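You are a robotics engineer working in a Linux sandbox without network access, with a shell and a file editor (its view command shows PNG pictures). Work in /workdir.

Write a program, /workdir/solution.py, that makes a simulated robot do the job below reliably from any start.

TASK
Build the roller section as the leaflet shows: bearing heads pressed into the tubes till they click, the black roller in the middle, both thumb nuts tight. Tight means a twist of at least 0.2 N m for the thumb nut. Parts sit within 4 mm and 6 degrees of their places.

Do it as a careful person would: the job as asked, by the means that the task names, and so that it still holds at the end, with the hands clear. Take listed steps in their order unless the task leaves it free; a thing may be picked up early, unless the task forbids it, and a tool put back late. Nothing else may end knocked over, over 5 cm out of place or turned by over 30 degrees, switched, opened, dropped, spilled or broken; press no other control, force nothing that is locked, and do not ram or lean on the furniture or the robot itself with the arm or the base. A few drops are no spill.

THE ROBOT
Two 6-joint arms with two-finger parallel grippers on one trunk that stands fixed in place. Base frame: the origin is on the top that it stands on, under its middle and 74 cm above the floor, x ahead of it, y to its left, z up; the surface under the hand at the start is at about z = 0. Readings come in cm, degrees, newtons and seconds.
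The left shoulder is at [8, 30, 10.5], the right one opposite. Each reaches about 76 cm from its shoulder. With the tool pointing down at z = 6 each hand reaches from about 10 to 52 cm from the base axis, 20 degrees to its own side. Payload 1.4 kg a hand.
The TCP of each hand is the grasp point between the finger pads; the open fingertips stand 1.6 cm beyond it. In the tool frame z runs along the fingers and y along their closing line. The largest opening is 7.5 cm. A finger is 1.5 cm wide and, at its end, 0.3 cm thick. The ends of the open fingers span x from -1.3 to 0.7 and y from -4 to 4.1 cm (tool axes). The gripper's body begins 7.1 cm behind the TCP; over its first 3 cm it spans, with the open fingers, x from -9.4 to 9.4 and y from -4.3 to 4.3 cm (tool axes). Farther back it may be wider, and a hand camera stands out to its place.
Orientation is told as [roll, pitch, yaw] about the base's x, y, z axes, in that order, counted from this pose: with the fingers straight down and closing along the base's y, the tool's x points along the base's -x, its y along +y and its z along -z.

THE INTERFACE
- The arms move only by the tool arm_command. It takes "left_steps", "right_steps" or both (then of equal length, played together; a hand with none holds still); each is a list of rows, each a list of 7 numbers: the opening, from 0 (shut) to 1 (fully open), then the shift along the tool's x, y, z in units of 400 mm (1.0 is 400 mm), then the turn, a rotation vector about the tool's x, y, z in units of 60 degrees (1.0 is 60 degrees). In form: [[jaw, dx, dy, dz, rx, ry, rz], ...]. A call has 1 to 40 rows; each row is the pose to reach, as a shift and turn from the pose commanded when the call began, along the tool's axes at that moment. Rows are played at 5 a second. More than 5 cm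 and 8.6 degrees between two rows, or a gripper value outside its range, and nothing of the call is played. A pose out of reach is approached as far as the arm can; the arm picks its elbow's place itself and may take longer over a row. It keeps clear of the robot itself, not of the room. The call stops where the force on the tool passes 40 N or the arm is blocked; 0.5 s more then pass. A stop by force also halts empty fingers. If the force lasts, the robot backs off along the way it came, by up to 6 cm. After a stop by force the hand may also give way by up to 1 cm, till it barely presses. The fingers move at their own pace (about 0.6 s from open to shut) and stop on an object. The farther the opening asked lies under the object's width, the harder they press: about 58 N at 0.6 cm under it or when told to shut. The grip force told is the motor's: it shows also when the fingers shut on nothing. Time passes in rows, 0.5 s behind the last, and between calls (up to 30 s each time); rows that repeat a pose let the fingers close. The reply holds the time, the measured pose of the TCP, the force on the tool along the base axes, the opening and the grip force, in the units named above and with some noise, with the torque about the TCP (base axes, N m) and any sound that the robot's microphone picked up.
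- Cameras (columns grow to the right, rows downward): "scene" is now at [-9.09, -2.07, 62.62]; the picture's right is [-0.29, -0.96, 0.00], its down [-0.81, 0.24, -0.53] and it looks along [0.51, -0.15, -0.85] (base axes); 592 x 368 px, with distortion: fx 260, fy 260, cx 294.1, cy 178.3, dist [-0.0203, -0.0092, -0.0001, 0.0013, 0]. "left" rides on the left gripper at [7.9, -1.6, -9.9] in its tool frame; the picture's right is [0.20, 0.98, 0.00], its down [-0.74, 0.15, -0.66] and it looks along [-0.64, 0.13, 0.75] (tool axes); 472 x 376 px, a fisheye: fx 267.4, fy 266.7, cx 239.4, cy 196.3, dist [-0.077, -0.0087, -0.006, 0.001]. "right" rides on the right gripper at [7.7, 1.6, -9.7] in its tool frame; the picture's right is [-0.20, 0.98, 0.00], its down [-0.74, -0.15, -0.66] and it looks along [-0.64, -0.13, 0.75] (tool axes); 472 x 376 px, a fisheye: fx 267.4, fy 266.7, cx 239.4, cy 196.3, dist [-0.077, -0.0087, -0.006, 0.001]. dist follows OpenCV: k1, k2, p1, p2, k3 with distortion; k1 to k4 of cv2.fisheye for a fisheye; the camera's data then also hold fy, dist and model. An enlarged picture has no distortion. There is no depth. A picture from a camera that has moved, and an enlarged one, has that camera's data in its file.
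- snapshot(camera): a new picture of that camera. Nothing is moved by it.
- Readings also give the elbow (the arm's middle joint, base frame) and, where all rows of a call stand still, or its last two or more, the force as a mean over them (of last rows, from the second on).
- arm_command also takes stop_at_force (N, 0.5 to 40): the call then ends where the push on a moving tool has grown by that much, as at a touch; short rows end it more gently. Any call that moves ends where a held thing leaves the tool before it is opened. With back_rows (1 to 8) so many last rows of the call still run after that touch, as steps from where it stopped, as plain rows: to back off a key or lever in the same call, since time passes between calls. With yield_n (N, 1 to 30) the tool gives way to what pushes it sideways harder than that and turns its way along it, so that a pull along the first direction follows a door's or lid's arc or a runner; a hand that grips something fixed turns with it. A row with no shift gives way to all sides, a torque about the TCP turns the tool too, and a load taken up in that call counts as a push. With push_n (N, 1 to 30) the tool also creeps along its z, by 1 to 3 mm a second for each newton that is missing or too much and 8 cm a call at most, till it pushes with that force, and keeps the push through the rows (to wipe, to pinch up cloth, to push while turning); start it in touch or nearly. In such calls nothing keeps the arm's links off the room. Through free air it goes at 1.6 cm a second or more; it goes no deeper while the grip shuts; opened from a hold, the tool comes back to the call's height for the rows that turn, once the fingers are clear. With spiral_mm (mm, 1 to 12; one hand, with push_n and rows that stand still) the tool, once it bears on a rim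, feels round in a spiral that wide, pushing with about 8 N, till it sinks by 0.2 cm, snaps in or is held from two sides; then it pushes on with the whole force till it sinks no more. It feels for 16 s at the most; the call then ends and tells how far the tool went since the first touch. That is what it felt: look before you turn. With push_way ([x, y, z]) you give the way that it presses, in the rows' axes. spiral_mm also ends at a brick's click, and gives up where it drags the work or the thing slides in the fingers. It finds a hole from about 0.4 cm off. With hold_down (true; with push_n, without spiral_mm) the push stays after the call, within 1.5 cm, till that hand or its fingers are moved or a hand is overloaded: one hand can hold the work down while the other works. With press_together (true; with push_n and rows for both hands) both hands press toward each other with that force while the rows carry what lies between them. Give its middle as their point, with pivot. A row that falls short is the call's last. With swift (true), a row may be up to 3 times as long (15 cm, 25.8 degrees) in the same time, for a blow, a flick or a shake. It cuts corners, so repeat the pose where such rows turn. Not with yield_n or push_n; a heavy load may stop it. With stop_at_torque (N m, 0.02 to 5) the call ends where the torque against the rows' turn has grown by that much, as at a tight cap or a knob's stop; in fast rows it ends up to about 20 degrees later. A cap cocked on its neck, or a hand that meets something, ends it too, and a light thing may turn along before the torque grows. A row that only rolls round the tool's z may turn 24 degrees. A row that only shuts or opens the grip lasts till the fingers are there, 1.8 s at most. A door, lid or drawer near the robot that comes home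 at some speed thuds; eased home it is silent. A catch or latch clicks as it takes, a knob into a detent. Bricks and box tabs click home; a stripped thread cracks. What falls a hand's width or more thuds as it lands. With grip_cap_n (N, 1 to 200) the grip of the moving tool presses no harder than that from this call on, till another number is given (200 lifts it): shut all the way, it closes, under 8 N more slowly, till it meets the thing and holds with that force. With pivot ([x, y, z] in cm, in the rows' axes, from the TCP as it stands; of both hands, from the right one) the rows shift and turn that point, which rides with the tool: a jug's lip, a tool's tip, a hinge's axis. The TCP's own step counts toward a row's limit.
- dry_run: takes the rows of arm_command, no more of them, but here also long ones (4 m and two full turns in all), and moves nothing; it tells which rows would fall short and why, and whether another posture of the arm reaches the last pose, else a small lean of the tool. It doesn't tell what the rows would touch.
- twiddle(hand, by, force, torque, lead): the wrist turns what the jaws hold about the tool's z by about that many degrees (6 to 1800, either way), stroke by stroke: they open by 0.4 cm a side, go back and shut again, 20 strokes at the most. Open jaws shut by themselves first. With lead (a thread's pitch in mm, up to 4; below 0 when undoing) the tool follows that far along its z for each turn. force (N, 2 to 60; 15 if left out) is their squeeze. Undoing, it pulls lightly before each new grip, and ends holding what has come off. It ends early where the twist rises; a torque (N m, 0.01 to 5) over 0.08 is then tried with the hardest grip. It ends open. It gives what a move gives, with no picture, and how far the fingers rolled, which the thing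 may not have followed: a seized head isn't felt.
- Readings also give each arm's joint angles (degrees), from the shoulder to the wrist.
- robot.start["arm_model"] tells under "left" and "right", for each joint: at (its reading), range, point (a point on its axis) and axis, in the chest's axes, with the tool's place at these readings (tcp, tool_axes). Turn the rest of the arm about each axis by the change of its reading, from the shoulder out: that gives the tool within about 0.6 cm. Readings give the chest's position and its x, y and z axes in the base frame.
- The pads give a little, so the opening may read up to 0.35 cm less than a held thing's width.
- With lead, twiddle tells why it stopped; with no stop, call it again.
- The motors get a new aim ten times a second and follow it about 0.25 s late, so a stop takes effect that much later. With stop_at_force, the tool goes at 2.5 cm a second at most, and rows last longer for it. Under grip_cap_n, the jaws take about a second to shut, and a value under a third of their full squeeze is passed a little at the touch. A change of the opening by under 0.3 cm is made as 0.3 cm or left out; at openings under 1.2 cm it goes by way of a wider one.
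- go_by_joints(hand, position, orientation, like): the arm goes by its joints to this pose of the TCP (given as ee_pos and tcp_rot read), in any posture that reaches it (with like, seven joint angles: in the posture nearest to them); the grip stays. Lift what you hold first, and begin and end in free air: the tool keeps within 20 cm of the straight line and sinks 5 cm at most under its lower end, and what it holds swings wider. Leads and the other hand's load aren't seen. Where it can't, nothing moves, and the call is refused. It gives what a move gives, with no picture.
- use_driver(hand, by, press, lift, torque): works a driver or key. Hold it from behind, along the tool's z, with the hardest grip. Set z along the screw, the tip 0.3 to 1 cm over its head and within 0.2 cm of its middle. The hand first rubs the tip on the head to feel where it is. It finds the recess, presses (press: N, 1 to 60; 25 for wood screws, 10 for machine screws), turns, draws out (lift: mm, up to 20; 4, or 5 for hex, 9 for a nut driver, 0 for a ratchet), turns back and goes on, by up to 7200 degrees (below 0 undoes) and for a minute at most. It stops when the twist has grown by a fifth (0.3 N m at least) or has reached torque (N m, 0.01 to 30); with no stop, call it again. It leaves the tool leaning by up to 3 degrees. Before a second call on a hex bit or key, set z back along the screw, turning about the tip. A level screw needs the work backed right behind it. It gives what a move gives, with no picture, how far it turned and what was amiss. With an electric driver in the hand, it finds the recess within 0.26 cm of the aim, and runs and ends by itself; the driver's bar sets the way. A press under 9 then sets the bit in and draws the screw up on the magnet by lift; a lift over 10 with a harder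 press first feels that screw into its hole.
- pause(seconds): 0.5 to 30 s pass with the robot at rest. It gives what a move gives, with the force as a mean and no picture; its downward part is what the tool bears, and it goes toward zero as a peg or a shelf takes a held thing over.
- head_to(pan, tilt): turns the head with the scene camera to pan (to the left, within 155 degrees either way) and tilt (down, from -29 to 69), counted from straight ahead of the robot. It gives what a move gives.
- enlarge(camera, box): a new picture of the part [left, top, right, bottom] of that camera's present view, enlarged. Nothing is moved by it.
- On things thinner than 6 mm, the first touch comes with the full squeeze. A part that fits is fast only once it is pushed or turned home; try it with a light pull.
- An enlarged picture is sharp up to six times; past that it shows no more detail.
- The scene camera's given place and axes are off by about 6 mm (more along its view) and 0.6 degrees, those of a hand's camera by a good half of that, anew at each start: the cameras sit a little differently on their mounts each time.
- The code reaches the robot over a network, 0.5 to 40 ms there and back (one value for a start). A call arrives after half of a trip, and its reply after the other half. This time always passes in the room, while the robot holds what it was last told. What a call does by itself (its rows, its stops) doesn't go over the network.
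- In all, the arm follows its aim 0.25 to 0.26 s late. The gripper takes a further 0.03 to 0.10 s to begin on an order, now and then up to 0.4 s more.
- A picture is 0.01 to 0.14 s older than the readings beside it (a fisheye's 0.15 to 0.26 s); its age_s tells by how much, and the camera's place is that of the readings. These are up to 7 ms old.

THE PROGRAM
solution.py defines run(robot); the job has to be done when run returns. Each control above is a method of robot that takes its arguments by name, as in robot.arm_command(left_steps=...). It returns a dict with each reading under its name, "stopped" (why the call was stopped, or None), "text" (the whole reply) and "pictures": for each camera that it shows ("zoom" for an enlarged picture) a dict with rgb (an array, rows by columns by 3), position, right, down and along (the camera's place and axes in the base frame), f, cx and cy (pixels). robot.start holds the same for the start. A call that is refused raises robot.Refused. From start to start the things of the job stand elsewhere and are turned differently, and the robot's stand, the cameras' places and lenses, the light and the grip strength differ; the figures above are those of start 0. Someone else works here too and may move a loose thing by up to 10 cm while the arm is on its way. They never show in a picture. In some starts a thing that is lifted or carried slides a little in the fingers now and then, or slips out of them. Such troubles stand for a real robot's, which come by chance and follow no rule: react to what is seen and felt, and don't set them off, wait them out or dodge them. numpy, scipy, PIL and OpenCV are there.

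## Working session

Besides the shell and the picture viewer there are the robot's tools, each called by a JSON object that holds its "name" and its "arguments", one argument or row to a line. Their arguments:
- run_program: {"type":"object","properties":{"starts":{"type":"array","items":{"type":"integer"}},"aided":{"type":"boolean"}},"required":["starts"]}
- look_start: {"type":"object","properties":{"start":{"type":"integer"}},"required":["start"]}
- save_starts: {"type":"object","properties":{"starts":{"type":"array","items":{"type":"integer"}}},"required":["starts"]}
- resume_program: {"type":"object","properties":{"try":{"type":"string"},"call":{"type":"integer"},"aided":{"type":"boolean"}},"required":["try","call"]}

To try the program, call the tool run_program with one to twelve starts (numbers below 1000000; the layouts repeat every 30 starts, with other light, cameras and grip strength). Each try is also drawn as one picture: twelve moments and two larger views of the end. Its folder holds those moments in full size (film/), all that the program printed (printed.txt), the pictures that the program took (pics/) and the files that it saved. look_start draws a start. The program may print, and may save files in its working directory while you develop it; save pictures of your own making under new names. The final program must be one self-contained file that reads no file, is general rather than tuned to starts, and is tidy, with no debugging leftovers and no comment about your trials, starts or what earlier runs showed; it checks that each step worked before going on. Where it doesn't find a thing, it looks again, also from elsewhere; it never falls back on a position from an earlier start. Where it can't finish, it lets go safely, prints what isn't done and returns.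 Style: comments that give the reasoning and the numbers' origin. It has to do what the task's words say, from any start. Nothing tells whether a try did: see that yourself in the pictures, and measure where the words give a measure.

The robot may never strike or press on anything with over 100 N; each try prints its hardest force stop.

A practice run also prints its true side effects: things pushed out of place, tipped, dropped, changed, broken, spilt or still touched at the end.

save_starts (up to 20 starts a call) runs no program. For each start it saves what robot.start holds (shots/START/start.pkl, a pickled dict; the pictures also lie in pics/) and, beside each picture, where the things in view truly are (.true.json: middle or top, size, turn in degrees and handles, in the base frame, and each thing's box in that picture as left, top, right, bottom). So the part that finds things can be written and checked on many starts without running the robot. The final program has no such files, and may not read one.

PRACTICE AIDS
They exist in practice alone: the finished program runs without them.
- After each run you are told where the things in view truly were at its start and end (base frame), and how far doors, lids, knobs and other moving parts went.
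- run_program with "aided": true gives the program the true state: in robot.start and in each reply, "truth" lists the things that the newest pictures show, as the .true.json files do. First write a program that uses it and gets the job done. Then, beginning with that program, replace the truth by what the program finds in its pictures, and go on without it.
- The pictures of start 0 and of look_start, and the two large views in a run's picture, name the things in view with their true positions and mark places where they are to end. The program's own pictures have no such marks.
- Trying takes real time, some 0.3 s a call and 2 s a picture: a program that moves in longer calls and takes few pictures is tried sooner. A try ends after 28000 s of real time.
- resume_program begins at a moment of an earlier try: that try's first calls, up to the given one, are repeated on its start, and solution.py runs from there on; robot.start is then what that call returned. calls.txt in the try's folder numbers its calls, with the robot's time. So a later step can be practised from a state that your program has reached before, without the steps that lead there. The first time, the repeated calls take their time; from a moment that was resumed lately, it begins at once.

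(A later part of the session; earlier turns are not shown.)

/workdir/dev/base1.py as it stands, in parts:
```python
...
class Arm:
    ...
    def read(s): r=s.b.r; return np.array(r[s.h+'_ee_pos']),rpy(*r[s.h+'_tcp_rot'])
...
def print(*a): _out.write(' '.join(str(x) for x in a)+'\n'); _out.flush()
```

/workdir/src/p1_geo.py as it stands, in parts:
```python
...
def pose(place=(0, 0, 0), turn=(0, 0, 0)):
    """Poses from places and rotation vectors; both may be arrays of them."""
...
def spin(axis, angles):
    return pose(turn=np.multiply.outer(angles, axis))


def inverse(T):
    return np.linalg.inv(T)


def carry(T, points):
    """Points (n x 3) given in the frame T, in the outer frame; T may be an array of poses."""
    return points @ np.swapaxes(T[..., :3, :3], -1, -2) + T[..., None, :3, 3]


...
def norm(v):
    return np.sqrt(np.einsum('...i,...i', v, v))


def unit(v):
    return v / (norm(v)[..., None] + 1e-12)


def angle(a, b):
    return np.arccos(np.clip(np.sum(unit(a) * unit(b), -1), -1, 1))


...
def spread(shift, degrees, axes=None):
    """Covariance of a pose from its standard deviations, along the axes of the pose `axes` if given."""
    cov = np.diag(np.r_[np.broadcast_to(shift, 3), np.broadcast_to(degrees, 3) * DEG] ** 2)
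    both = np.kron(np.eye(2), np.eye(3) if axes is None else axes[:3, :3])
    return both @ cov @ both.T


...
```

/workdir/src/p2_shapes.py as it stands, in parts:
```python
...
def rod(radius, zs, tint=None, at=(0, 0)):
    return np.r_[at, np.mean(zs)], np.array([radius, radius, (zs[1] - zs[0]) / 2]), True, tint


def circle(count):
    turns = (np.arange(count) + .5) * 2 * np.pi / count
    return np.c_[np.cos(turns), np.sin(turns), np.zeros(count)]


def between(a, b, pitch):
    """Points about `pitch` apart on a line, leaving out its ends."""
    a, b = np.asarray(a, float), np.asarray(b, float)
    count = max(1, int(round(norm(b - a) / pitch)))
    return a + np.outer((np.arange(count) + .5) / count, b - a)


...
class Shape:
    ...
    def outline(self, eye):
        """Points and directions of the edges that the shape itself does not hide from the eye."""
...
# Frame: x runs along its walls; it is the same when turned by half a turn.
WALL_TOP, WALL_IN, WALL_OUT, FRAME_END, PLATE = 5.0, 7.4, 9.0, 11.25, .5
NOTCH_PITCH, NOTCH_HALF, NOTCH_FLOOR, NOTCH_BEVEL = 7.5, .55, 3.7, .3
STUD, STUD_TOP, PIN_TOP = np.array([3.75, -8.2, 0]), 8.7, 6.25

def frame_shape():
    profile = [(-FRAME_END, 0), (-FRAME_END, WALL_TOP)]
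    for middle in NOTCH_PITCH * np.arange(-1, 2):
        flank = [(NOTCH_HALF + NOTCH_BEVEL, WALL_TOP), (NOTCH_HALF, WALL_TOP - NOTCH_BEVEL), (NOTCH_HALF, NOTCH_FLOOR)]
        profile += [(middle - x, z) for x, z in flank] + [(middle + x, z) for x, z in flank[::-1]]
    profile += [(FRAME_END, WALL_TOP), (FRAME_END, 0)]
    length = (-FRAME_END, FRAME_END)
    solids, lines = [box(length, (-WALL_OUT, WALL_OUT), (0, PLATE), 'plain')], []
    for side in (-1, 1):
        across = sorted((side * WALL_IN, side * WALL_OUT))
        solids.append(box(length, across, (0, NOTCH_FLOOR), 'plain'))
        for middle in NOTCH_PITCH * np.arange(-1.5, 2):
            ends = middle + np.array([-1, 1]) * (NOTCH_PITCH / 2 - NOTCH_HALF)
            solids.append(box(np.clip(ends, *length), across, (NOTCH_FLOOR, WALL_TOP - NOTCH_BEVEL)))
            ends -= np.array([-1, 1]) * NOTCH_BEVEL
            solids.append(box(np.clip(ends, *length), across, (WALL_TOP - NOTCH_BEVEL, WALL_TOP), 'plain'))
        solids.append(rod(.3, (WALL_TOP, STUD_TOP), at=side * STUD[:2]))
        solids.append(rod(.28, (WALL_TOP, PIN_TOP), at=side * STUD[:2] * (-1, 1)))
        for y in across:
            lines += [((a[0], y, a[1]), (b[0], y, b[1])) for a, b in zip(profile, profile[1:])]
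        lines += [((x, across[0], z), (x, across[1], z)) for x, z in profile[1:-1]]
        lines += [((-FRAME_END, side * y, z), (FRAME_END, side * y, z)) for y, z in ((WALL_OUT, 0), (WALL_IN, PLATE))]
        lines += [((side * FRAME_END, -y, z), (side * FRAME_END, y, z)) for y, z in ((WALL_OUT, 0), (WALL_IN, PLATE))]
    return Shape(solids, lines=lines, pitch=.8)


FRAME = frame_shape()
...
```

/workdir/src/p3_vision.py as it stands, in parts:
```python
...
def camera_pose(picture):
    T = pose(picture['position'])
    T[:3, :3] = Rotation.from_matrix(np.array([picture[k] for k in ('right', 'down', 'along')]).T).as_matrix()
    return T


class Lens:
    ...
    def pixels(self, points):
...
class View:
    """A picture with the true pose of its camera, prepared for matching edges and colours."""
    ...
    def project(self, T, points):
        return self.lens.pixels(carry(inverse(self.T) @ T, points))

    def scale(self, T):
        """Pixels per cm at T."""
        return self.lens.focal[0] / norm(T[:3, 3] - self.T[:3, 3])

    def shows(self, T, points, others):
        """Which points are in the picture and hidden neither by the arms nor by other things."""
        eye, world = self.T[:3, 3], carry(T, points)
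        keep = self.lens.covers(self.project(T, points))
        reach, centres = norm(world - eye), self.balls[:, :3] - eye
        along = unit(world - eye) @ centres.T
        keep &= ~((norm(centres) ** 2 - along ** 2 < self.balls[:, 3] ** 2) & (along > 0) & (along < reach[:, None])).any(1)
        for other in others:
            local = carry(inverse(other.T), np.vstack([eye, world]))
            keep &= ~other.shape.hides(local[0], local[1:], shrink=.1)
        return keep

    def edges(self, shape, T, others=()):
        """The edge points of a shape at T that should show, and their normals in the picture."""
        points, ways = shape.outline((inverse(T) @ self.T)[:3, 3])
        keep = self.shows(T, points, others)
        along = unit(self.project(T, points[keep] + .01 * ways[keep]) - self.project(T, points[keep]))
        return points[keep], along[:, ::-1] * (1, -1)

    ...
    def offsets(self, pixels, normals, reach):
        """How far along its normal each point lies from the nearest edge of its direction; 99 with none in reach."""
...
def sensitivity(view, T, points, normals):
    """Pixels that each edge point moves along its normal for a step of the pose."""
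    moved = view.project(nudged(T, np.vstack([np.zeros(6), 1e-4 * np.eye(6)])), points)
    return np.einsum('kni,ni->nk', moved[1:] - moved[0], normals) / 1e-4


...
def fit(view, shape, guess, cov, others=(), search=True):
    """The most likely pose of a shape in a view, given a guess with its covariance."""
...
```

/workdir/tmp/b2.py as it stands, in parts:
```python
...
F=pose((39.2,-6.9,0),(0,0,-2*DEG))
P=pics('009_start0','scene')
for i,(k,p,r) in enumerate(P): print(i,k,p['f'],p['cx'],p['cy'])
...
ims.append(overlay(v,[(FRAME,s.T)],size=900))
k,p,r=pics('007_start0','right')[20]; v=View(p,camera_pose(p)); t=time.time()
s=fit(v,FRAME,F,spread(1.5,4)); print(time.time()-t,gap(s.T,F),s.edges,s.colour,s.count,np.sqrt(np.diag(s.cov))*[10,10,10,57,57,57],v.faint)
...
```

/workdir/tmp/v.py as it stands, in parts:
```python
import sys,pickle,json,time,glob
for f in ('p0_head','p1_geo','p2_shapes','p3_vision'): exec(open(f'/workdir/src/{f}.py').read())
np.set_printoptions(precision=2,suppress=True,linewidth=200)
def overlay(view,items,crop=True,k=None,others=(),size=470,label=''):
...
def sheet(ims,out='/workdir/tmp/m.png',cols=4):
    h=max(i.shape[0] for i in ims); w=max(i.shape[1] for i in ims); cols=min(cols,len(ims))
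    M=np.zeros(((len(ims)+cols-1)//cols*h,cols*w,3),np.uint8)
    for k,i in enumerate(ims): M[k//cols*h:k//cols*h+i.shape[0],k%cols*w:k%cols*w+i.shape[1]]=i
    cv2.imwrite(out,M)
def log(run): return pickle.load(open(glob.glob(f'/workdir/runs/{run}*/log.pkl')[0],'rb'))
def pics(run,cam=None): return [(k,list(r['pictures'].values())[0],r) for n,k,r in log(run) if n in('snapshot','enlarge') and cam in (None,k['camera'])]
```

```bash
cd /workdir/src && cat > p4_kin.py <<'E'
# ---------------------------------------------------------------- an arm's geometry

JOINTS = [0, 1, 3, 4, 5, 6]     # the third of the seven readings is no joint
STRETCHED = np.array([0, 0, 90, 0, 90, 0]) * DEG    # readings with the upper arm upright and all else level
LEVEL_TOOL = spin(Y, 90 * DEG)
OPEN = 7.5


def finger_balls():
    """Balls (x, y, z, radius) that fill one finger, y counted from its pad; a wedge that widens toward -x."""
    balls = []
    for z in (1.3, .8, .3, -.3, -1., -1.7, -2.6, -3.6, -4.7, -5.9):
        radius = np.interp(z, (-6.6, -1.6, 1.4), (1.2, .33, .16))
        back = np.interp(z, (-6.6, -3.8, -1.6, 0, 1.4), (-8, -4.6, -2.3, -1.2, -.65))
        count = int(np.ceil((.7 - back) / max(2 * radius, .55)))
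        balls += [(x, radius, z, radius) for x in np.linspace(back + radius, .7 - radius, count)]
    return np.array(balls)


FINGER = finger_balls()
PALM = np.array([(x, y, -8.4, 1.4) for x in np.linspace(-8.2, -.4, 4) for y in np.linspace(-3.1, 3.1, 4)]
                + [(-4.4, 0, -12, 3.3), (-4.4, 0, -15.5, 3.6), (-8, 0, -11.5, 2.)])


class Chain:
    """Closed-form kinematics of an arm: a waist, three parallel hinges, a side swing and a roll."""

    def __init__(self, start, hand):
        model = start['arm_model'][hand]
        points = np.vstack([np.array(model['point'])[JOINTS], model['tcp']]) + start['chest position']
        axes = unit(np.array(model['axis'])[JOINTS])
        for i, change in enumerate(STRETCHED - np.array(model['at'])[JOINTS] * DEG):
            turn = spin(axes[i], change)
            points[i + 1:] = carry(turn, points[i + 1:] - points[i]) + points[i]
            axes[i + 1:] = carry(turn, axes[i + 1:])
        # The arms mirror each other, so some joints count the other way.
        self.signs = np.sign(np.sum(axes * [Z, Y, Y, Y, Z, X], 1))
        self.limits = np.sort((np.array(model['range'])[JOINTS] * DEG - STRETCHED[:, None]) * self.signs[:, None])
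        self.foot = points[0] * (X + Y)
        wrist = np.array([points[4, 0], points[0, 1], points[3, 2]])
        self.links = np.diff([self.foot, *points[1:4], wrist, points[6]], axis=0) * (X + Z)
        tool = self.tool_reading(start, hand)
        self.mount = inverse(tool) @ camera_pose(start['pictures'][hand])
        eye = self.mount[:3, 3]
        self.stalk = np.array([(*(eye - 1.2 * self.mount[:3, 2]), 1.7)]
                              + [(*p, .9) for p in between(eye - 2 * Z, (-2, 0, -13), 2.)])

    @staticmethod
    def tool_reading(reply, hand):
        T = pose(reply[hand + '_ee_pos'])
        T[:3, :3] = Rotation.from_euler('xyz', reply[hand + '_tcp_rot'], degrees=True).as_matrix() * (-1, 1, -1)
        return T

    def frames(self, q):
        """The frames behind the six joints, and the tool's."""
        T, out = pose(self.foot), []
        for i, (link, axis) in enumerate(zip([0 * Z, *self.links[:4], 0 * Z], (Z, Y, Y, Y, Z, X))):
            T = T @ pose(link, np.multiply.outer(q[..., i], axis))
            out.append(T)
        return out + [T @ pose(self.links[4]) @ LEVEL_TOOL]

    def forward(self, q):
        return self.frames(q)[-1]

    def backward(self, T):
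        """Joint angles for tool poses, elbow up; NaN out of reach. Limits are not looked at."""
        R = T[..., :3, :3] @ LEVEL_TOOL[:3, :3].T
        wrist = T[..., :3, 3] - R @ self.links[4] - self.foot
        waist = np.arctan2(wrist[..., 1], wrist[..., 0])
        M = spin(Z, -waist)[..., :3, :3] @ R
        pitch = np.arctan2(-M[..., 2, 0], M[..., 0, 0])
        # In the arm's plane, as complex numbers x - iz, a turn about y is a multiplication.
        shoulder, upper, fore, last = self.links[:4] @ (1, 0, -1j)
        goal = norm(wrist[..., :2]) - 1j * wrist[..., 2] - last * np.exp(1j * pitch) - shoulder
        cosine = (abs(goal) ** 2 - abs(upper) ** 2 - abs(fore) ** 2) / (2 * abs(upper * fore))
        elbow = np.where(abs(cosine) < .995, np.arccos(np.clip(cosine, -1, 1)), np.nan) - np.angle(fore / upper)
        lean = np.angle(goal * np.conj(upper + fore * np.exp(1j * elbow)))
        return np.stack([waist, lean, elbow, pitch - lean - elbow, np.arcsin(np.clip(M[..., 1, 0], -1, 1)),
                         np.arctan2(-M[..., 1, 2], M[..., 1, 1])], -1)

    def slack(self, q):
        """The angle left to the nearest joint limit; negative beyond one."""
        return np.nan_to_num(np.minimum(q - self.limits[:, 0], self.limits[:, 1] - q).min(-1), nan=-9)

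    def torques(self, q, point, force, twist=0 * Z):
        """Joint torques (N m) that make the tool exert a force at a point and a twist (N m)."""
        return np.array([T[:3, :3] @ axis @ (np.cross((point - T[:3, 3]) / 100, force) + twist)
                         for T, axis in zip(self.frames(q), (Z, Y, Y, Y, Z, X))])

    def hand_balls(self, width):
        finger = FINGER + (0, width / 2, 0, 0)
        return np.vstack([finger, finger * (1, -1, 1, 1), PALM, self.stalk])

    def balls(self, q, width):
        """Balls (x, y, z, radius) that fill the hand and the links; the fingers' come first."""
        frames = self.frames(q)
        parts = [(frames[6], self.hand_balls(width)),
                 (frames[3], np.array([(0, 0, 0, 4.3), (4, 0, 1, 4), (7.4, 0, 4, 3.8), (7.4, 0, 7, 3.8)])),
                 (frames[2], np.array([(0, 0, 0, 5)] + [(x, 0, 5.5, 3.8) for x in range(3, 23, 4)])),
                 (frames[1], np.array([(0, 0, z, 4.3) for z in range(0, 24, 4)]))]
        return np.concatenate([np.concatenate([carry(T, b[:, :3]), np.broadcast_to(b[:, 3:], q.shape[:-1] + (len(b), 1))], -1)
                               for T, b in parts], -2)


E
cd /workdir; sed -i "s/'p3_vision')/'p3_vision','p4_kin')/" tmp/v.py; cat >> tmp/v.py <<'E'
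def qread(ch,r,h): return ch.backward(ch.tool_reading(r,h))
def drawballs(v,B,im=None):
    im=v.rgb[...,::-1].copy() if im is None else im
    for b in B:
        X_=carry(inverse(v.T),b[None,:3])[0]
        if X_[2]<b[3]+.3: continue
        u=v.lens.pixels(X_); r=b[3]/norm(X_)*v.lens.focal[0]
        cv2.circle(im,(int(u[0]),int(u[1])),int(r+.5),(0,255,255),1)
    return im
E
cat > tmp/b4.py <<'E'
exec(open('/workdir/tmp/v.py').read())
L=log('008_start0'); st=L[0][2]
for h in ('left','right'):
    ch=Chain(st,h); print(ch.signs,ch.links.tolist(),ch.foot,ch.limits.T/DEG,ch.mount)
    q=qread(ch,st,h); print(q/DEG,(q*ch.signs+STRETCHED)/DEG,st[h+'_joint angles'],gap(ch.forward(q),ch.tool_reading(st,h)))
print(len(ch.balls(q,7.5)),len(FINGER))
ims=[]
for i,(k,p,r) in enumerate(pics('008_start0')):
    if i in (0,1,2,3,4,22):
        v=View(p,camera_pose(p)); r=r['_read']; q=qread(ch,r,'right')
        if k['camera']=='scene': q=q+np.array([-0.83,0.24,-0.5,5.9,-1.76,-2.43])*DEG*ch.signs; B=ch.balls(q,r['right_grip_width'])+[1.9,0,-.5,0]
        else: B=ch.balls(q,r['right_grip_width']); v.T=v.T@inverse(ch.mount)@pose([0.84,-0.03,-1.11])@ch.mount
        ims.append(drawballs(v,B))
sheet(ims,cols=3)
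for s in range(20):
    st=pickle.load(open(f'shots/{s}/start.pkl','rb')); ch=Chain(st,'right'); print(ch.foot[:2],ch.links[0,2].round(2),end=' ')
E
python tmp/b4.py
```

```text
[-1.  1.  1.  1.  1. -1.] [[2.0000979019850167, -0.0, 10.5], [-0.00359645773146422, -0.0, 26.39972105080175], [24.496956861664007, 0.0, 6.0017057371372715], [7.398834536832595, 0.0, 0.0], [16.632039051586666, 0.0, -4.394495094048935]] [ 5.99 30.01  0.  ] [[-173.  -88.  -88.  -88.  -88. -118.]
 [ 148.  118.   85.   88.   88.  118.]] [[  0.2   -0.74  -0.64   7.97]
 [  0.98   0.15   0.13  -1.72]
 [ -0.    -0.66   0.75 -10.07]
 [  0.     0.     0.     1.  ]]
[ -0.45  25.15 -11.82  77.46  -0.61  -0.65] [ 0.45 25.15 78.18 77.46 89.39  0.65] [0.5, 25.0, 0.0, 78.3, 77.4, 89.4, 0.7] [ 0.  0. -0.  0.  0. -0.]
[ 1.  1.  1.  1. -1.  1.] [[2.0000983768383094, 0.0, 10.5], [-0.0034273767637404973, 0.0, 26.39787279365961], [24.501531890040138, 0.0, 6.007281810710722], [7.4015024676388705, -0.0, 0.0], [16.63112464910595, -0.0, -4.395739031416483]] [  5.99 -29.99   0.  ] [[-148.  -88.  -88.  -88.  -88. -118.]
 [ 173.  118.   85.   88.   88.  118.]] [[-0.2  -0.74 -0.64  7.61]
 [ 0.98 -0.15 -0.13  1.52]
 [-0.   -0.66  0.76 -9.7 ]
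 [ 0.    0.    0.    1.  ]]
[  0.48  25.69 -16.38  81.68   0.62   0.88] [ 0.48 25.69 73.62 81.68 89.38  0.88] [0.5, 25.7, 0.0, 73.6, 81.7, 89.4, 0.9] [-0.  0.  0.  0. -0. -0.]
123 41
[  5.99 -29.99] 10.5 [  6.   -30.01] 10.49 [  6.   -29.99] 10.5 [  5.99 -30.  ] 10.5 [  6.01 -30.  ] 10.5 [  6.01 -30.01] 10.5 [  6.   -30.01] 10.51 [  5.99 -30.01] 10.51 [  6.   -30.01] 10.51 [  6.   -29.98] 10.49 [  5.99 -30.01] 10.5 [  6.   -29.99] 10.5 [  5.99 -30.02] 10.5 [  6.01 -30.01] 10.52 [  6.03 -29.99] 10.53 [  6.01 -29.99] 10.52 [  6.   -30.01] 10.5 [  6.   -30.02] 10.49 [  6.01 -29.99] 10.48 [  5.99 -30.  ] 10.51 
```

View /workdir/tmp/m.png

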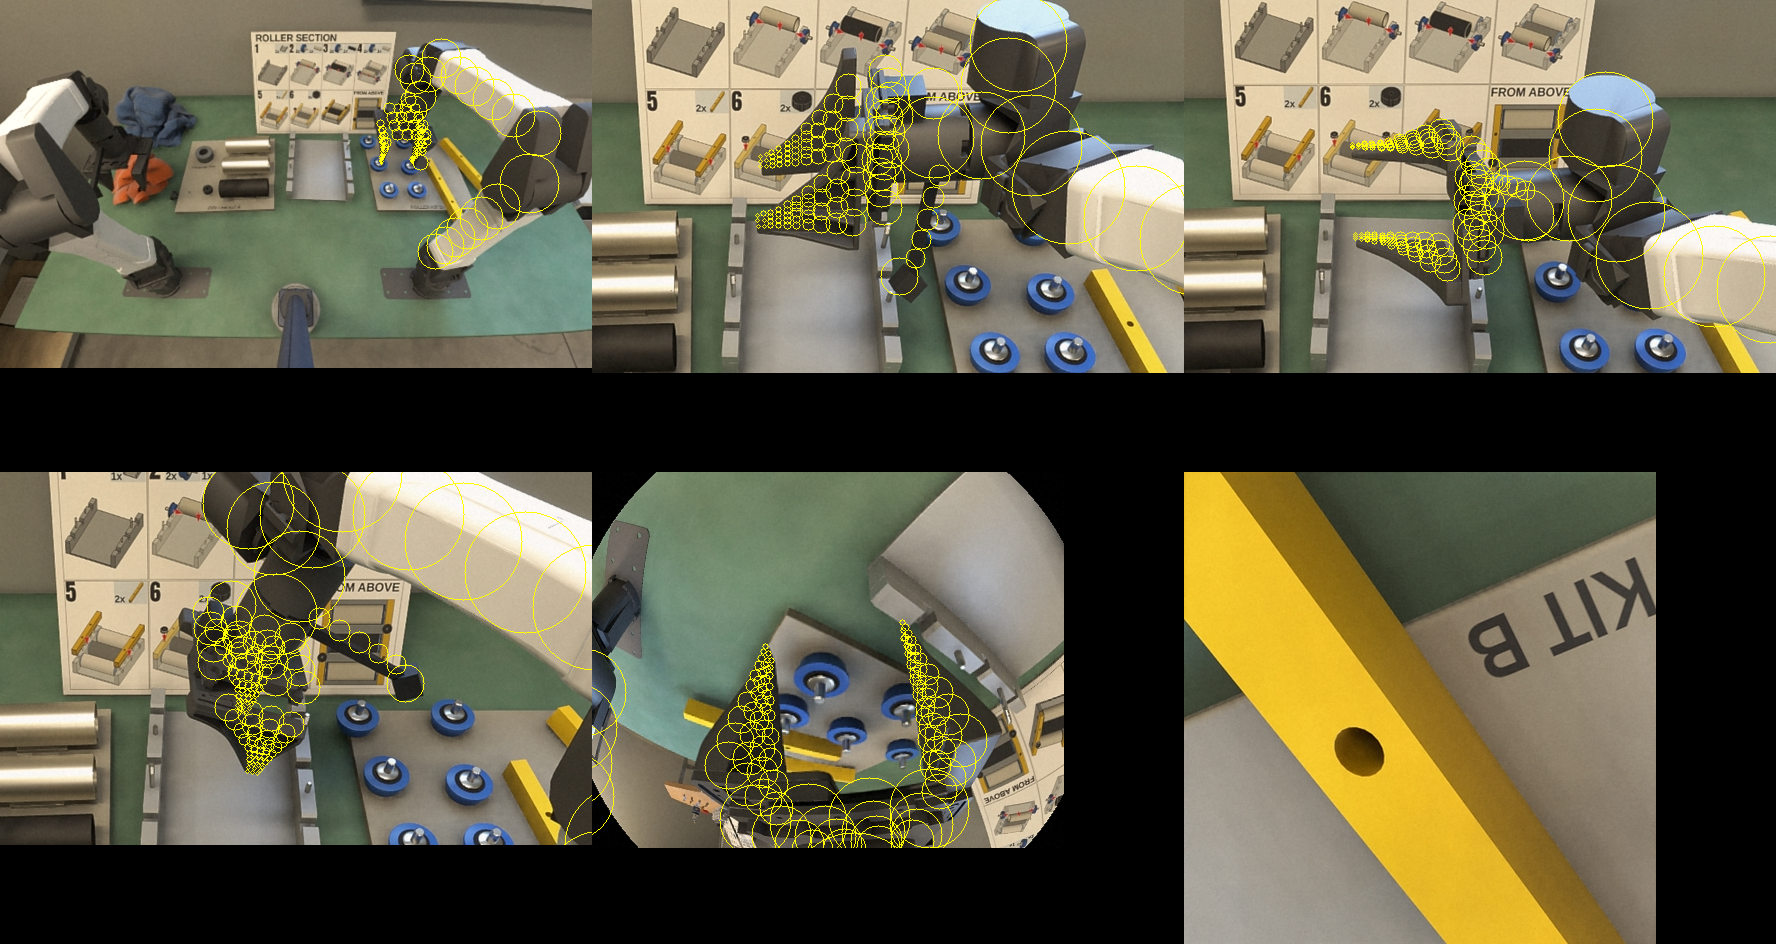

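```bash
cd /workdir; python - <<'E'
import re
s=open('src/p4_kin.py').read()
s=s.replace("-3.6, -4.7, -5.9):","-3.6, -4.7, -5.8, -6.8):").replace("(-6.6, -1.6, 1.4), (1.2, .33, .16)","(-6.8, -1.6, 1.4), (1.35, .33, .16)").replace("(-6.6, -3.8, -1.6, 0, 1.4), (-8, -4.6","(-6.8, -3.8, -1.6, 0, 1.4), (-9.4, -4.6")
s=s.replace("[(x, 0, 5.5, 3.8) for x in range(3, 23, 4)]","[(x, 0, 5.5, 4.2) for x in range(3, 23, 4)]").replace("(0, 0, z, 4.3) for z","(0, 0, z, 4.8) for z")
open('src/p4_kin.py','w').write(s)
s=open('src/p3_vision.py').read()
s=s.replace("along ** 2 < self.balls[:, 3] ** 2) & (along > 0) & (along < reach[:, None])).any(1)","along ** 2 < (1.4 * self.balls[:, 3]) ** 2)\n                  & (along > 2 * self.balls[:, 3]) & (along < reach[:, None])).any(1)")
open('src/p3_vision.py','w').write(s)
E
cat >> tmp/v.py <<'E'
def handview(ch,p,r,h):
    r=r['_read']; T=camera_pose(p); q=qread(ch,r,h); B=ch.balls(q,r[h+'_grip_width'])
    return View(p,T,B)
def refine(build,par,free,obs,iters=4,cov=spread(.3,.6)):
    """obs: list of [view,T]; build(par)->Shape"""
    for it in range(iters):
        sh=build(par); H=np.eye(len(free))/.3**2; g=np.zeros(len(free)); sc=[]
        shs=[build(dict(par,**{k:par[k]+1e-4})) for k in free]
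        for o in obs:
            v=o[0]; s=fit(v,sh,o[1],cov,search=it==0); o[1]=T=s.T; sc.append(s.edges)
            eye=(inverse(T)@v.T)[:3,3]
            def raw(s_):
                hid=s_.hides; s_.hides=lambda e,p,**k:np.zeros(len(p),bool); P=s_.outline(eye)[0]; del s_.hides; return P
            P0=raw(sh); P,n=v.edges(sh,T)
            if len(P)<8: continue
            idx=np.argmin(((P[:,None]-P0[None])**2).sum(-1),1)
            u=v.project(T,P); noise=np.hypot(.4,.015*v.scale(T)); w_=noise*(3.5 if it<iters/2 else 2); m=v.offsets(u,n,2*w_)
            w=np.maximum(1-(m/(2*w_))**2,0)**2*min(1,30/len(P))/noise**2
            D=[]
            for s_ in shs:
                Q=raw(s_); D.append(((v.project(T,Q[idx])-u)*n).sum(1)/1e-4 if len(Q)==len(P0) else np.zeros(len(P)))
            D=np.array(D).T; J=sensitivity(v,T,P,n)
            A=np.linalg.inv(J.T@(w[:,None]*J)+np.linalg.inv(cov)*.1); Bm=J.T@(w[:,None]*D)
            H+=D.T@(w[:,None]*D)-Bm.T@A@Bm; g+=D.T@(w*m)-Bm.T@A@(J.T@(w*m))
        d=np.linalg.solve(H,g)
        for k,x in zip(free,d): par[k]+=1.3*x
        print(it,round(np.mean(sc),3),{k:round(float(par[k]),3) for k in free})
    print('sd',np.sqrt(np.diag(np.linalg.inv(H))).round(3).tolist())
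    return par
E
cat > tmp/b3.py <<'E'
exec(open('/workdir/tmp/v.py').read())
FP={0:(39.2,-6.9,-2),5:(38.2,-6.0,6),11:(34.4,-5.6,2)}
out=[]
for run,s in (('007_start0',0),('007_start5',5),('009_start0',0),('009_start5',5),('008_start0',0)):
    F=pose((*FP[s][:2],0),(0,0,FP[s][2]*DEG)); last=None; st=log(run)[0][2]; ch={h:Chain(st,h) for h in('left','right')}
    for i,(k,p,r) in enumerate(pics(run)):
        h=k['camera']
        if h=='scene' and ('box' not in k or run[2]=='8'): continue
        v=View(p,camera_pose(p)) if h=='scene' else handview(ch[h],p,r,h)
        if h!='scene' and 'box' in k:
            if last is None: continue
            sg=fit(v,FRAME,last,spread(.15,.3))
            if sg.count>25: out.append((run,i,p,v.balls,sg.T)); 
            continue
        n=len(v.edges(FRAME,F)[0]); last=None
        if n<170: continue
        D=spread(1.,.8) if h=='scene' else spread(1.5,3.5)
        sg=max((fit(v,FRAME,F,D) for _ in range(3)),key=lambda s:s.score)
        print(n,round(sg.edges,2),end=' | ')
        if sg.edges>.6 and sg.count>150: out.append((run,i,p,v.balls,sg.T)); last=sg.T
pickle.dump(out,open('tmp/fv.pkl','wb')); print(len(out))
E
python tmp/b3.py
cat > tmp/b5.py <<'E'
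exec(open('/workdir/tmp/v.py').read())
D=pickle.load(open('tmp/fv.pkl','rb')); print([(d[0][:3],d[1]) for d in D])
obs=[[View(p,camera_pose(p),B),T] for run,i,p,B,T in D[::2]+[d for d in D[1::2] if d[0][2]=='8']]
src=open('src/p2_shapes.py').read(); src=src[src.index('def frame_shape'):src.index('FRAME = ')]
src=src.replace('WALL_TOP - NOTCH_BEVEL','WALL_TOP - BZ').replace('rod(.3,','rod(SR,').replace('rod(.28,','rod(PR,').replace('(WALL_OUT, 0)','(WALL_OUT, Z0)')
def build(p):
    g=dict(globals(),**p); g['STUD']=np.array([p['SX'],-p['SY'],0]); exec(src,g); return g['frame_shape']()
par=dict(WALL_TOP=4.9,WALL_IN=7.4,WALL_OUT=9.,FRAME_END=11.251,PLATE=.45,NOTCH_PITCH=7.5,NOTCH_HALF=.55,NOTCH_FLOOR=3.7,NOTCH_BEVEL=.3,BZ=.3,SX=3.75,SY=8.2,SR=.3,PR=.28,Z0=0.)
par=refine(build,par,[k for k in par if k not in('FRAME_END','Z0')],obs,8)
sh=build(par)
sheet([overlay(v,[(sh,T)],size=600) for v,T in obs[-3:]+obs[-14:-11]],cols=3)
E
python tmp/b5.py
```

```text
170 0.74 | 302 0.67 | 274 0.55 | 202 0.51 | 262 0.78 | 201 0.74 | 260 0.57 | 267 0.6 | 212 0.45 | 183 0.77 | 239 0.68 | 232 0.6 | 257 0.53 | 180 0.66 | 305 0.52 | 249 0.53 | 300 0.54 | 285 0.66 | 303 0.63 | 266 0.58 | 176 0.51 | 264 0.7 | 172 0.72 | 264 0.63 | 274 0.61 | 171 0.59 | 179 0.79 | 230 0.72 | 176 0.78 | 250 0.62 | 270 0.63 | 179 0.65 | 283 0.53 | 234 0.55 | 276 0.52 | 291 0.63 | 194 0.67 | 364 0.69 | 338 0.57 | 330 0.54 | 287 0.61 | 205 0.6 | 247 0.71 | 339 0.54 | 294 0.52 | 317 0.63 | 268 0.65 | 299 0.6 | 256 0.53 | 351 0.62 | 310 0.61 | 295 0.6 | 247 0.59 | 333 0.6 | 293 0.54 | 332 0.62 | 310 0.6 | 328 0.63 | 270 0.6 | 262 0.53 | 237 0.66 | 289 0.56 | 194 0.75 | 365 0.72 | 346 0.69 | 338 0.6 | 295 0.66 | 195 0.76 | 231 0.64 | 339 0.67 | 294 0.54 | 318 0.65 | 269 0.73 | 299 0.65 | 266 0.55 | 304 0.57 | 309 0.67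 | 303 0.66 | 270 0.61 | 327 0.67 | 301 0.6 | 303 0.71 | 269 0.67 | 318 0.67 | 239 0.66 | 285 0.46 | 261 0.64 | 300 0.65 | 171 0.72 | 292 0.61 | 284 0.48 | 66
[('007', 2), ('007', 3), ('007', 8), ('007', 10), ('007', 12), ('007', 18), ('007', 19), ('007', 29), ('007', 35), ('007', 3), ('007', 8), ('007', 10), ('007', 11), ('007', 12), ('007', 18), ('007', 19), ('007', 20), ('007', 24), ('007', 27), ('007', 29), ('007', 35), ('009', 2), ('009', 3), ('009', 32), ('009', 34), ('009', 37), ('009', 38), ('009', 39), ('009', 41), ('009', 42), ('009', 43), ('009', 45), ('009', 47), ('009', 49), ('009', 50), ('009', 52), ('009', 2), ('009', 3), ('009', 30), ('009', 32), ('009', 33), ('009', 34), ('009', 35), ('009', 37), ('009', 38), ('009', 39), ('009', 42), ('009', 43), ('009', 44), ('009', 45), ('009', 46), ('009', 47), ('009', 48), ('009', 49), ('009', 50), ('009', 52), ('009', 53), ('008', 4), ('008', 7), ('008', 8), ('008', 9), ('008', 10), ('008', 11), ('008', 12), ('008', 13), ('008', 14)]
0 0.7 {'WALL_TOP': 4.757, 'WALL_IN': 7.4, 'WALL_OUT': 9.0, 'PLATE': 0.511, 'NOTCH_PITCH': 7.511, 'NOTCH_HALF': 0.549, 'NOTCH_FLOOR': 3.437, 'NOTCH_BEVEL': 0.289, 'BZ': 0.32, 'SX': 3.747, 'SY': 8.206, 'SR': 0.274, 'PR': 0.275}
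1 0.754 {'WALL_TOP': 4.721, 'WALL_IN': 7.4, 'WALL_OUT': 9.0, 'PLATE': 0.474, 'NOTCH_PITCH': 7.517, 'NOTCH_HALF': 0.55, 'NOTCH_FLOOR': 3.338, 'NOTCH_BEVEL': 0.291, 'BZ': 0.314, 'SX': 3.757, 'SY': 8.205, 'SR': 0.276, 'PR': 0.272}
2 0.762 {'WALL_TOP': 4.692, 'WALL_IN': 7.4, 'WALL_OUT': 9.0, 'PLATE': 0.436, 'NOTCH_PITCH': 7.517, 'NOTCH_HALF': 0.551, 'NOTCH_FLOOR': 3.299, 'NOTCH_BEVEL': 0.289, 'BZ': 0.319, 'SX': 3.749, 'SY': 8.207, 'SR': 0.272, 'PR': 0.272}
3 0.761 {'WALL_TOP': 4.658, 'WALL_IN': 7.4, 'WALL_OUT': 9.0, 'PLATE': 0.405, 'NOTCH_PITCH': 7.519, 'NOTCH_HALF': 0.55, 'NOTCH_FLOOR': 3.27, 'NOTCH_BEVEL': 0.291, 'BZ': 0.315, 'SX': 3.754, 'SY': 8.206, 'SR': 0.272, 'PR': 0.27}
4 0.759 {'WALL_TOP': 4.638, 'WALL_IN': 7.4, 'WALL_OUT': 9.0, 'PLATE': 0.383, 'NOTCH_PITCH': 7.515, 'NOTCH_HALF': 0.548, 'NOTCH_FLOOR': 3.251, 'NOTCH_BEVEL': 0.293, 'BZ': 0.316, 'SX': 3.747, 'SY': 8.205, 'SR': 0.274, 'PR': 0.273}
5 0.758 {'WALL_TOP': 4.604, 'WALL_IN': 7.4, 'WALL_OUT': 9.0, 'PLATE': 0.35, 'NOTCH_PITCH': 7.515, 'NOTCH_HALF': 0.547, 'NOTCH_FLOOR': 3.221, 'NOTCH_BEVEL': 0.293, 'BZ': 0.317, 'SX': 3.747, 'SY': 8.205, 'SR': 0.274, 'PR': 0.274}
6 0.758 {'WALL_TOP': 4.553, 'WALL_IN': 7.4, 'WALL_OUT': 9.0, 'PLATE': 0.301, 'NOTCH_PITCH': 7.513, 'NOTCH_HALF': 0.546, 'NOTCH_FLOOR': 3.173, 'NOTCH_BEVEL': 0.293, 'BZ': 0.314, 'SX': 3.747, 'SY': 8.206, 'SR': 0.273, 'PR': 0.278}
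7 0.758 {'WALL_TOP': 4.48, 'WALL_IN': 7.4, 'WALL_OUT': 9.0, 'PLATE': 0.226, 'NOTCH_PITCH': 7.51, 'NOTCH_HALF': 0.545, 'NOTCH_FLOOR': 3.101, 'NOTCH_BEVEL': 0.293, 'BZ': 0.314, 'SX': 3.746, 'SY': 8.207, 'SR': 0.273, 'PR': 0.269}
sd [0.019, 0.3, 0.3, 0.02, 0.006, 0.003, 0.019, 0.005, 0.01, 0.007, 0.008, 0.004, 0.008]
```

View /workdir/tmp/m.png

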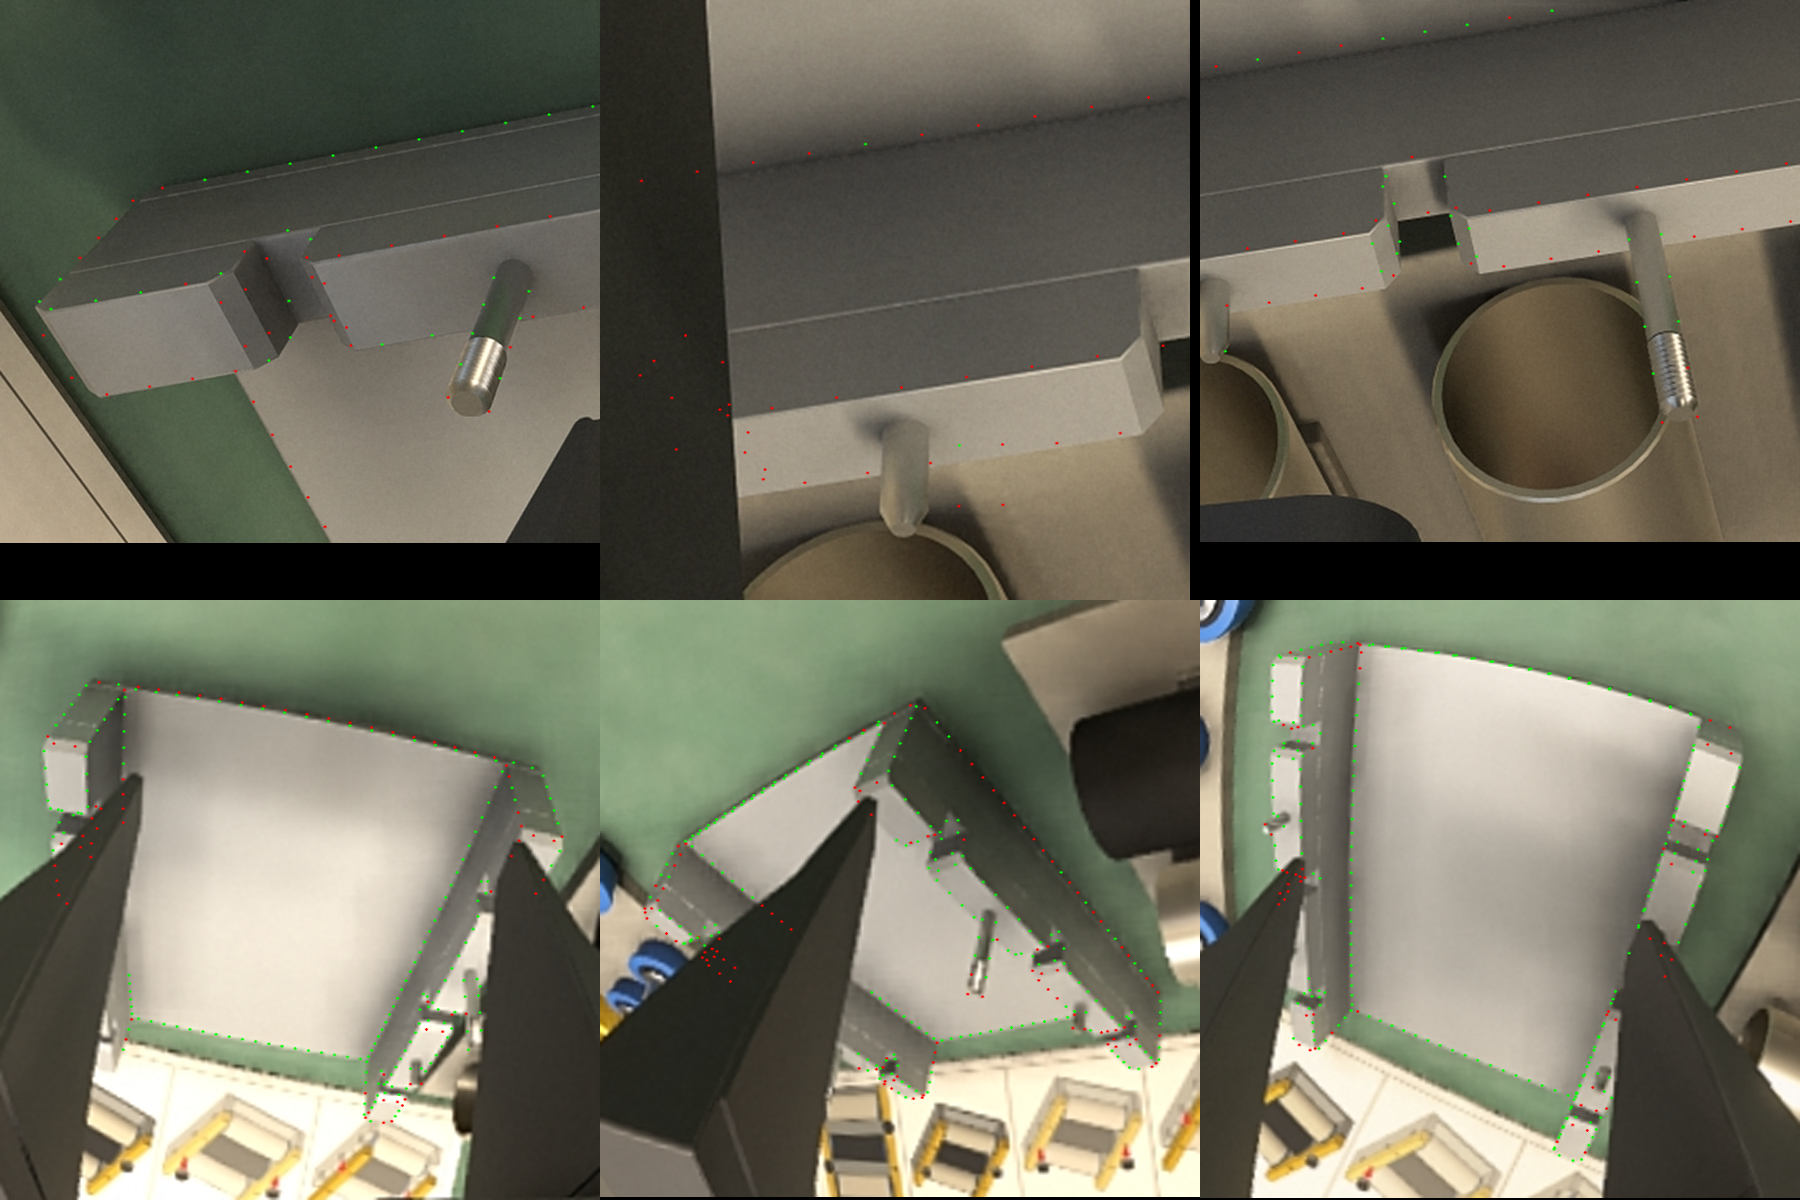

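```bash
cd /workdir; cat > tmp/b5.py <<'E'
exec(open('/workdir/tmp/v.py').read())
D=pickle.load(open('tmp/fv.pkl','rb'))
obs=[[View(p,camera_pose(p),B),T] for run,i,p,B,T in D[1:-9:2]+D[-9:]]
src=open('src/p2_shapes.py').read(); src=src[src.index('def frame_shape'):src.index('FRAME = ')]
src=src.replace('WALL_TOP - NOTCH_BEVEL','WALL_TOP - BZ').replace('rod(.3, (WALL_TOP, STUD_TOP)','rod(SR, (WALL_TOP, STUD_TOP-.1)').replace('rod(.28, (WALL_TOP, PIN_TOP)','rod(PR, (WALL_TOP, PIN_TOP-.4)').replace('(WALL_OUT, 0)','(WALL_OUT, Z0)').replace('pitch=.8','pitch=.61')
src=src.replace("    return Shape","""        for c,r in ((side*STUD+STUD_TOP*Z,TR),(side*STUD*(-1,1,1)+PIN_TOP*Z,PTR)): lines+=[(c+r*a,c+r*b) for a,b in zip(circle(10),np.roll(circle(10),1,0))]
    return Shape""")
def build(p):
    g=dict(globals(),**p); g['STUD']=np.array([p['SX'],-p['SY'],0]); exec(src,g); return g['frame_shape']()
par=dict(WALL_TOP=4.7,WALL_IN=7.4,WALL_OUT=9.,FRAME_END=11.251,PLATE=.45,NOTCH_PITCH=7.5,NOTCH_HALF=.55,NOTCH_FLOOR=3.3,NOTCH_BEVEL=.3,BZ=.3,SX=3.75,SY=8.2,SR=.275,PR=.275,Z0=0.05,STUD_TOP=8.5,PIN_TOP=6.0,TR=.2,PTR=.15)
for o in obs: o[1]=o[1]@pose((0,0,.15))
par=refine(build,par,[k for k in par if k not in('FRAME_END','WALL_TOP')],obs,8)
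sh=build(par)
sheet([overlay(v,[(sh,T)],size=600) for v,T in obs[-8:-2]],cols=3)
E
python tmp/b5.py | tail -4
```

```text
5 0.735 {'WALL_IN': 7.406, 'WALL_OUT': 9.007, 'PLATE': 0.493, 'NOTCH_PITCH': 7.53, 'NOTCH_HALF': 0.547, 'NOTCH_FLOOR': 3.289, 'NOTCH_BEVEL': 0.292, 'BZ': 0.308, 'SX': 3.758, 'SY': 8.207, 'SR': 0.273, 'PR': 0.299, 'Z0': -0.035, 'STUD_TOP': 8.419, 'PIN_TOP': 6.132, 'TR': 0.209, 'PTR': 0.157}
6 0.735 {'WALL_IN': 7.406, 'WALL_OUT': 9.006, 'PLATE': 0.492, 'NOTCH_PITCH': 7.53, 'NOTCH_HALF': 0.547, 'NOTCH_FLOOR': 3.289, 'NOTCH_BEVEL': 0.292, 'BZ': 0.307, 'SX': 3.758, 'SY': 8.206, 'SR': 0.274, 'PR': 0.299, 'Z0': -0.042, 'STUD_TOP': 8.418, 'PIN_TOP': 6.132, 'TR': 0.21, 'PTR': 0.157}
7 0.734 {'WALL_IN': 7.406, 'WALL_OUT': 9.005, 'PLATE': 0.492, 'NOTCH_PITCH': 7.529, 'NOTCH_HALF': 0.548, 'NOTCH_FLOOR': 3.289, 'NOTCH_BEVEL': 0.292, 'BZ': 0.306, 'SX': 3.757, 'SY': 8.205, 'SR': 0.274, 'PR': 0.299, 'Z0': -0.046, 'STUD_TOP': 8.42, 'PIN_TOP': 6.132, 'TR': 0.208, 'PTR': 0.157}
sd [0.009, 0.01, 0.01, 0.006, 0.003, 0.008, 0.005, 0.011, 0.006, 0.011, 0.004, 0.007, 0.018, 0.012, 0.011, 0.006, 0.005]
```

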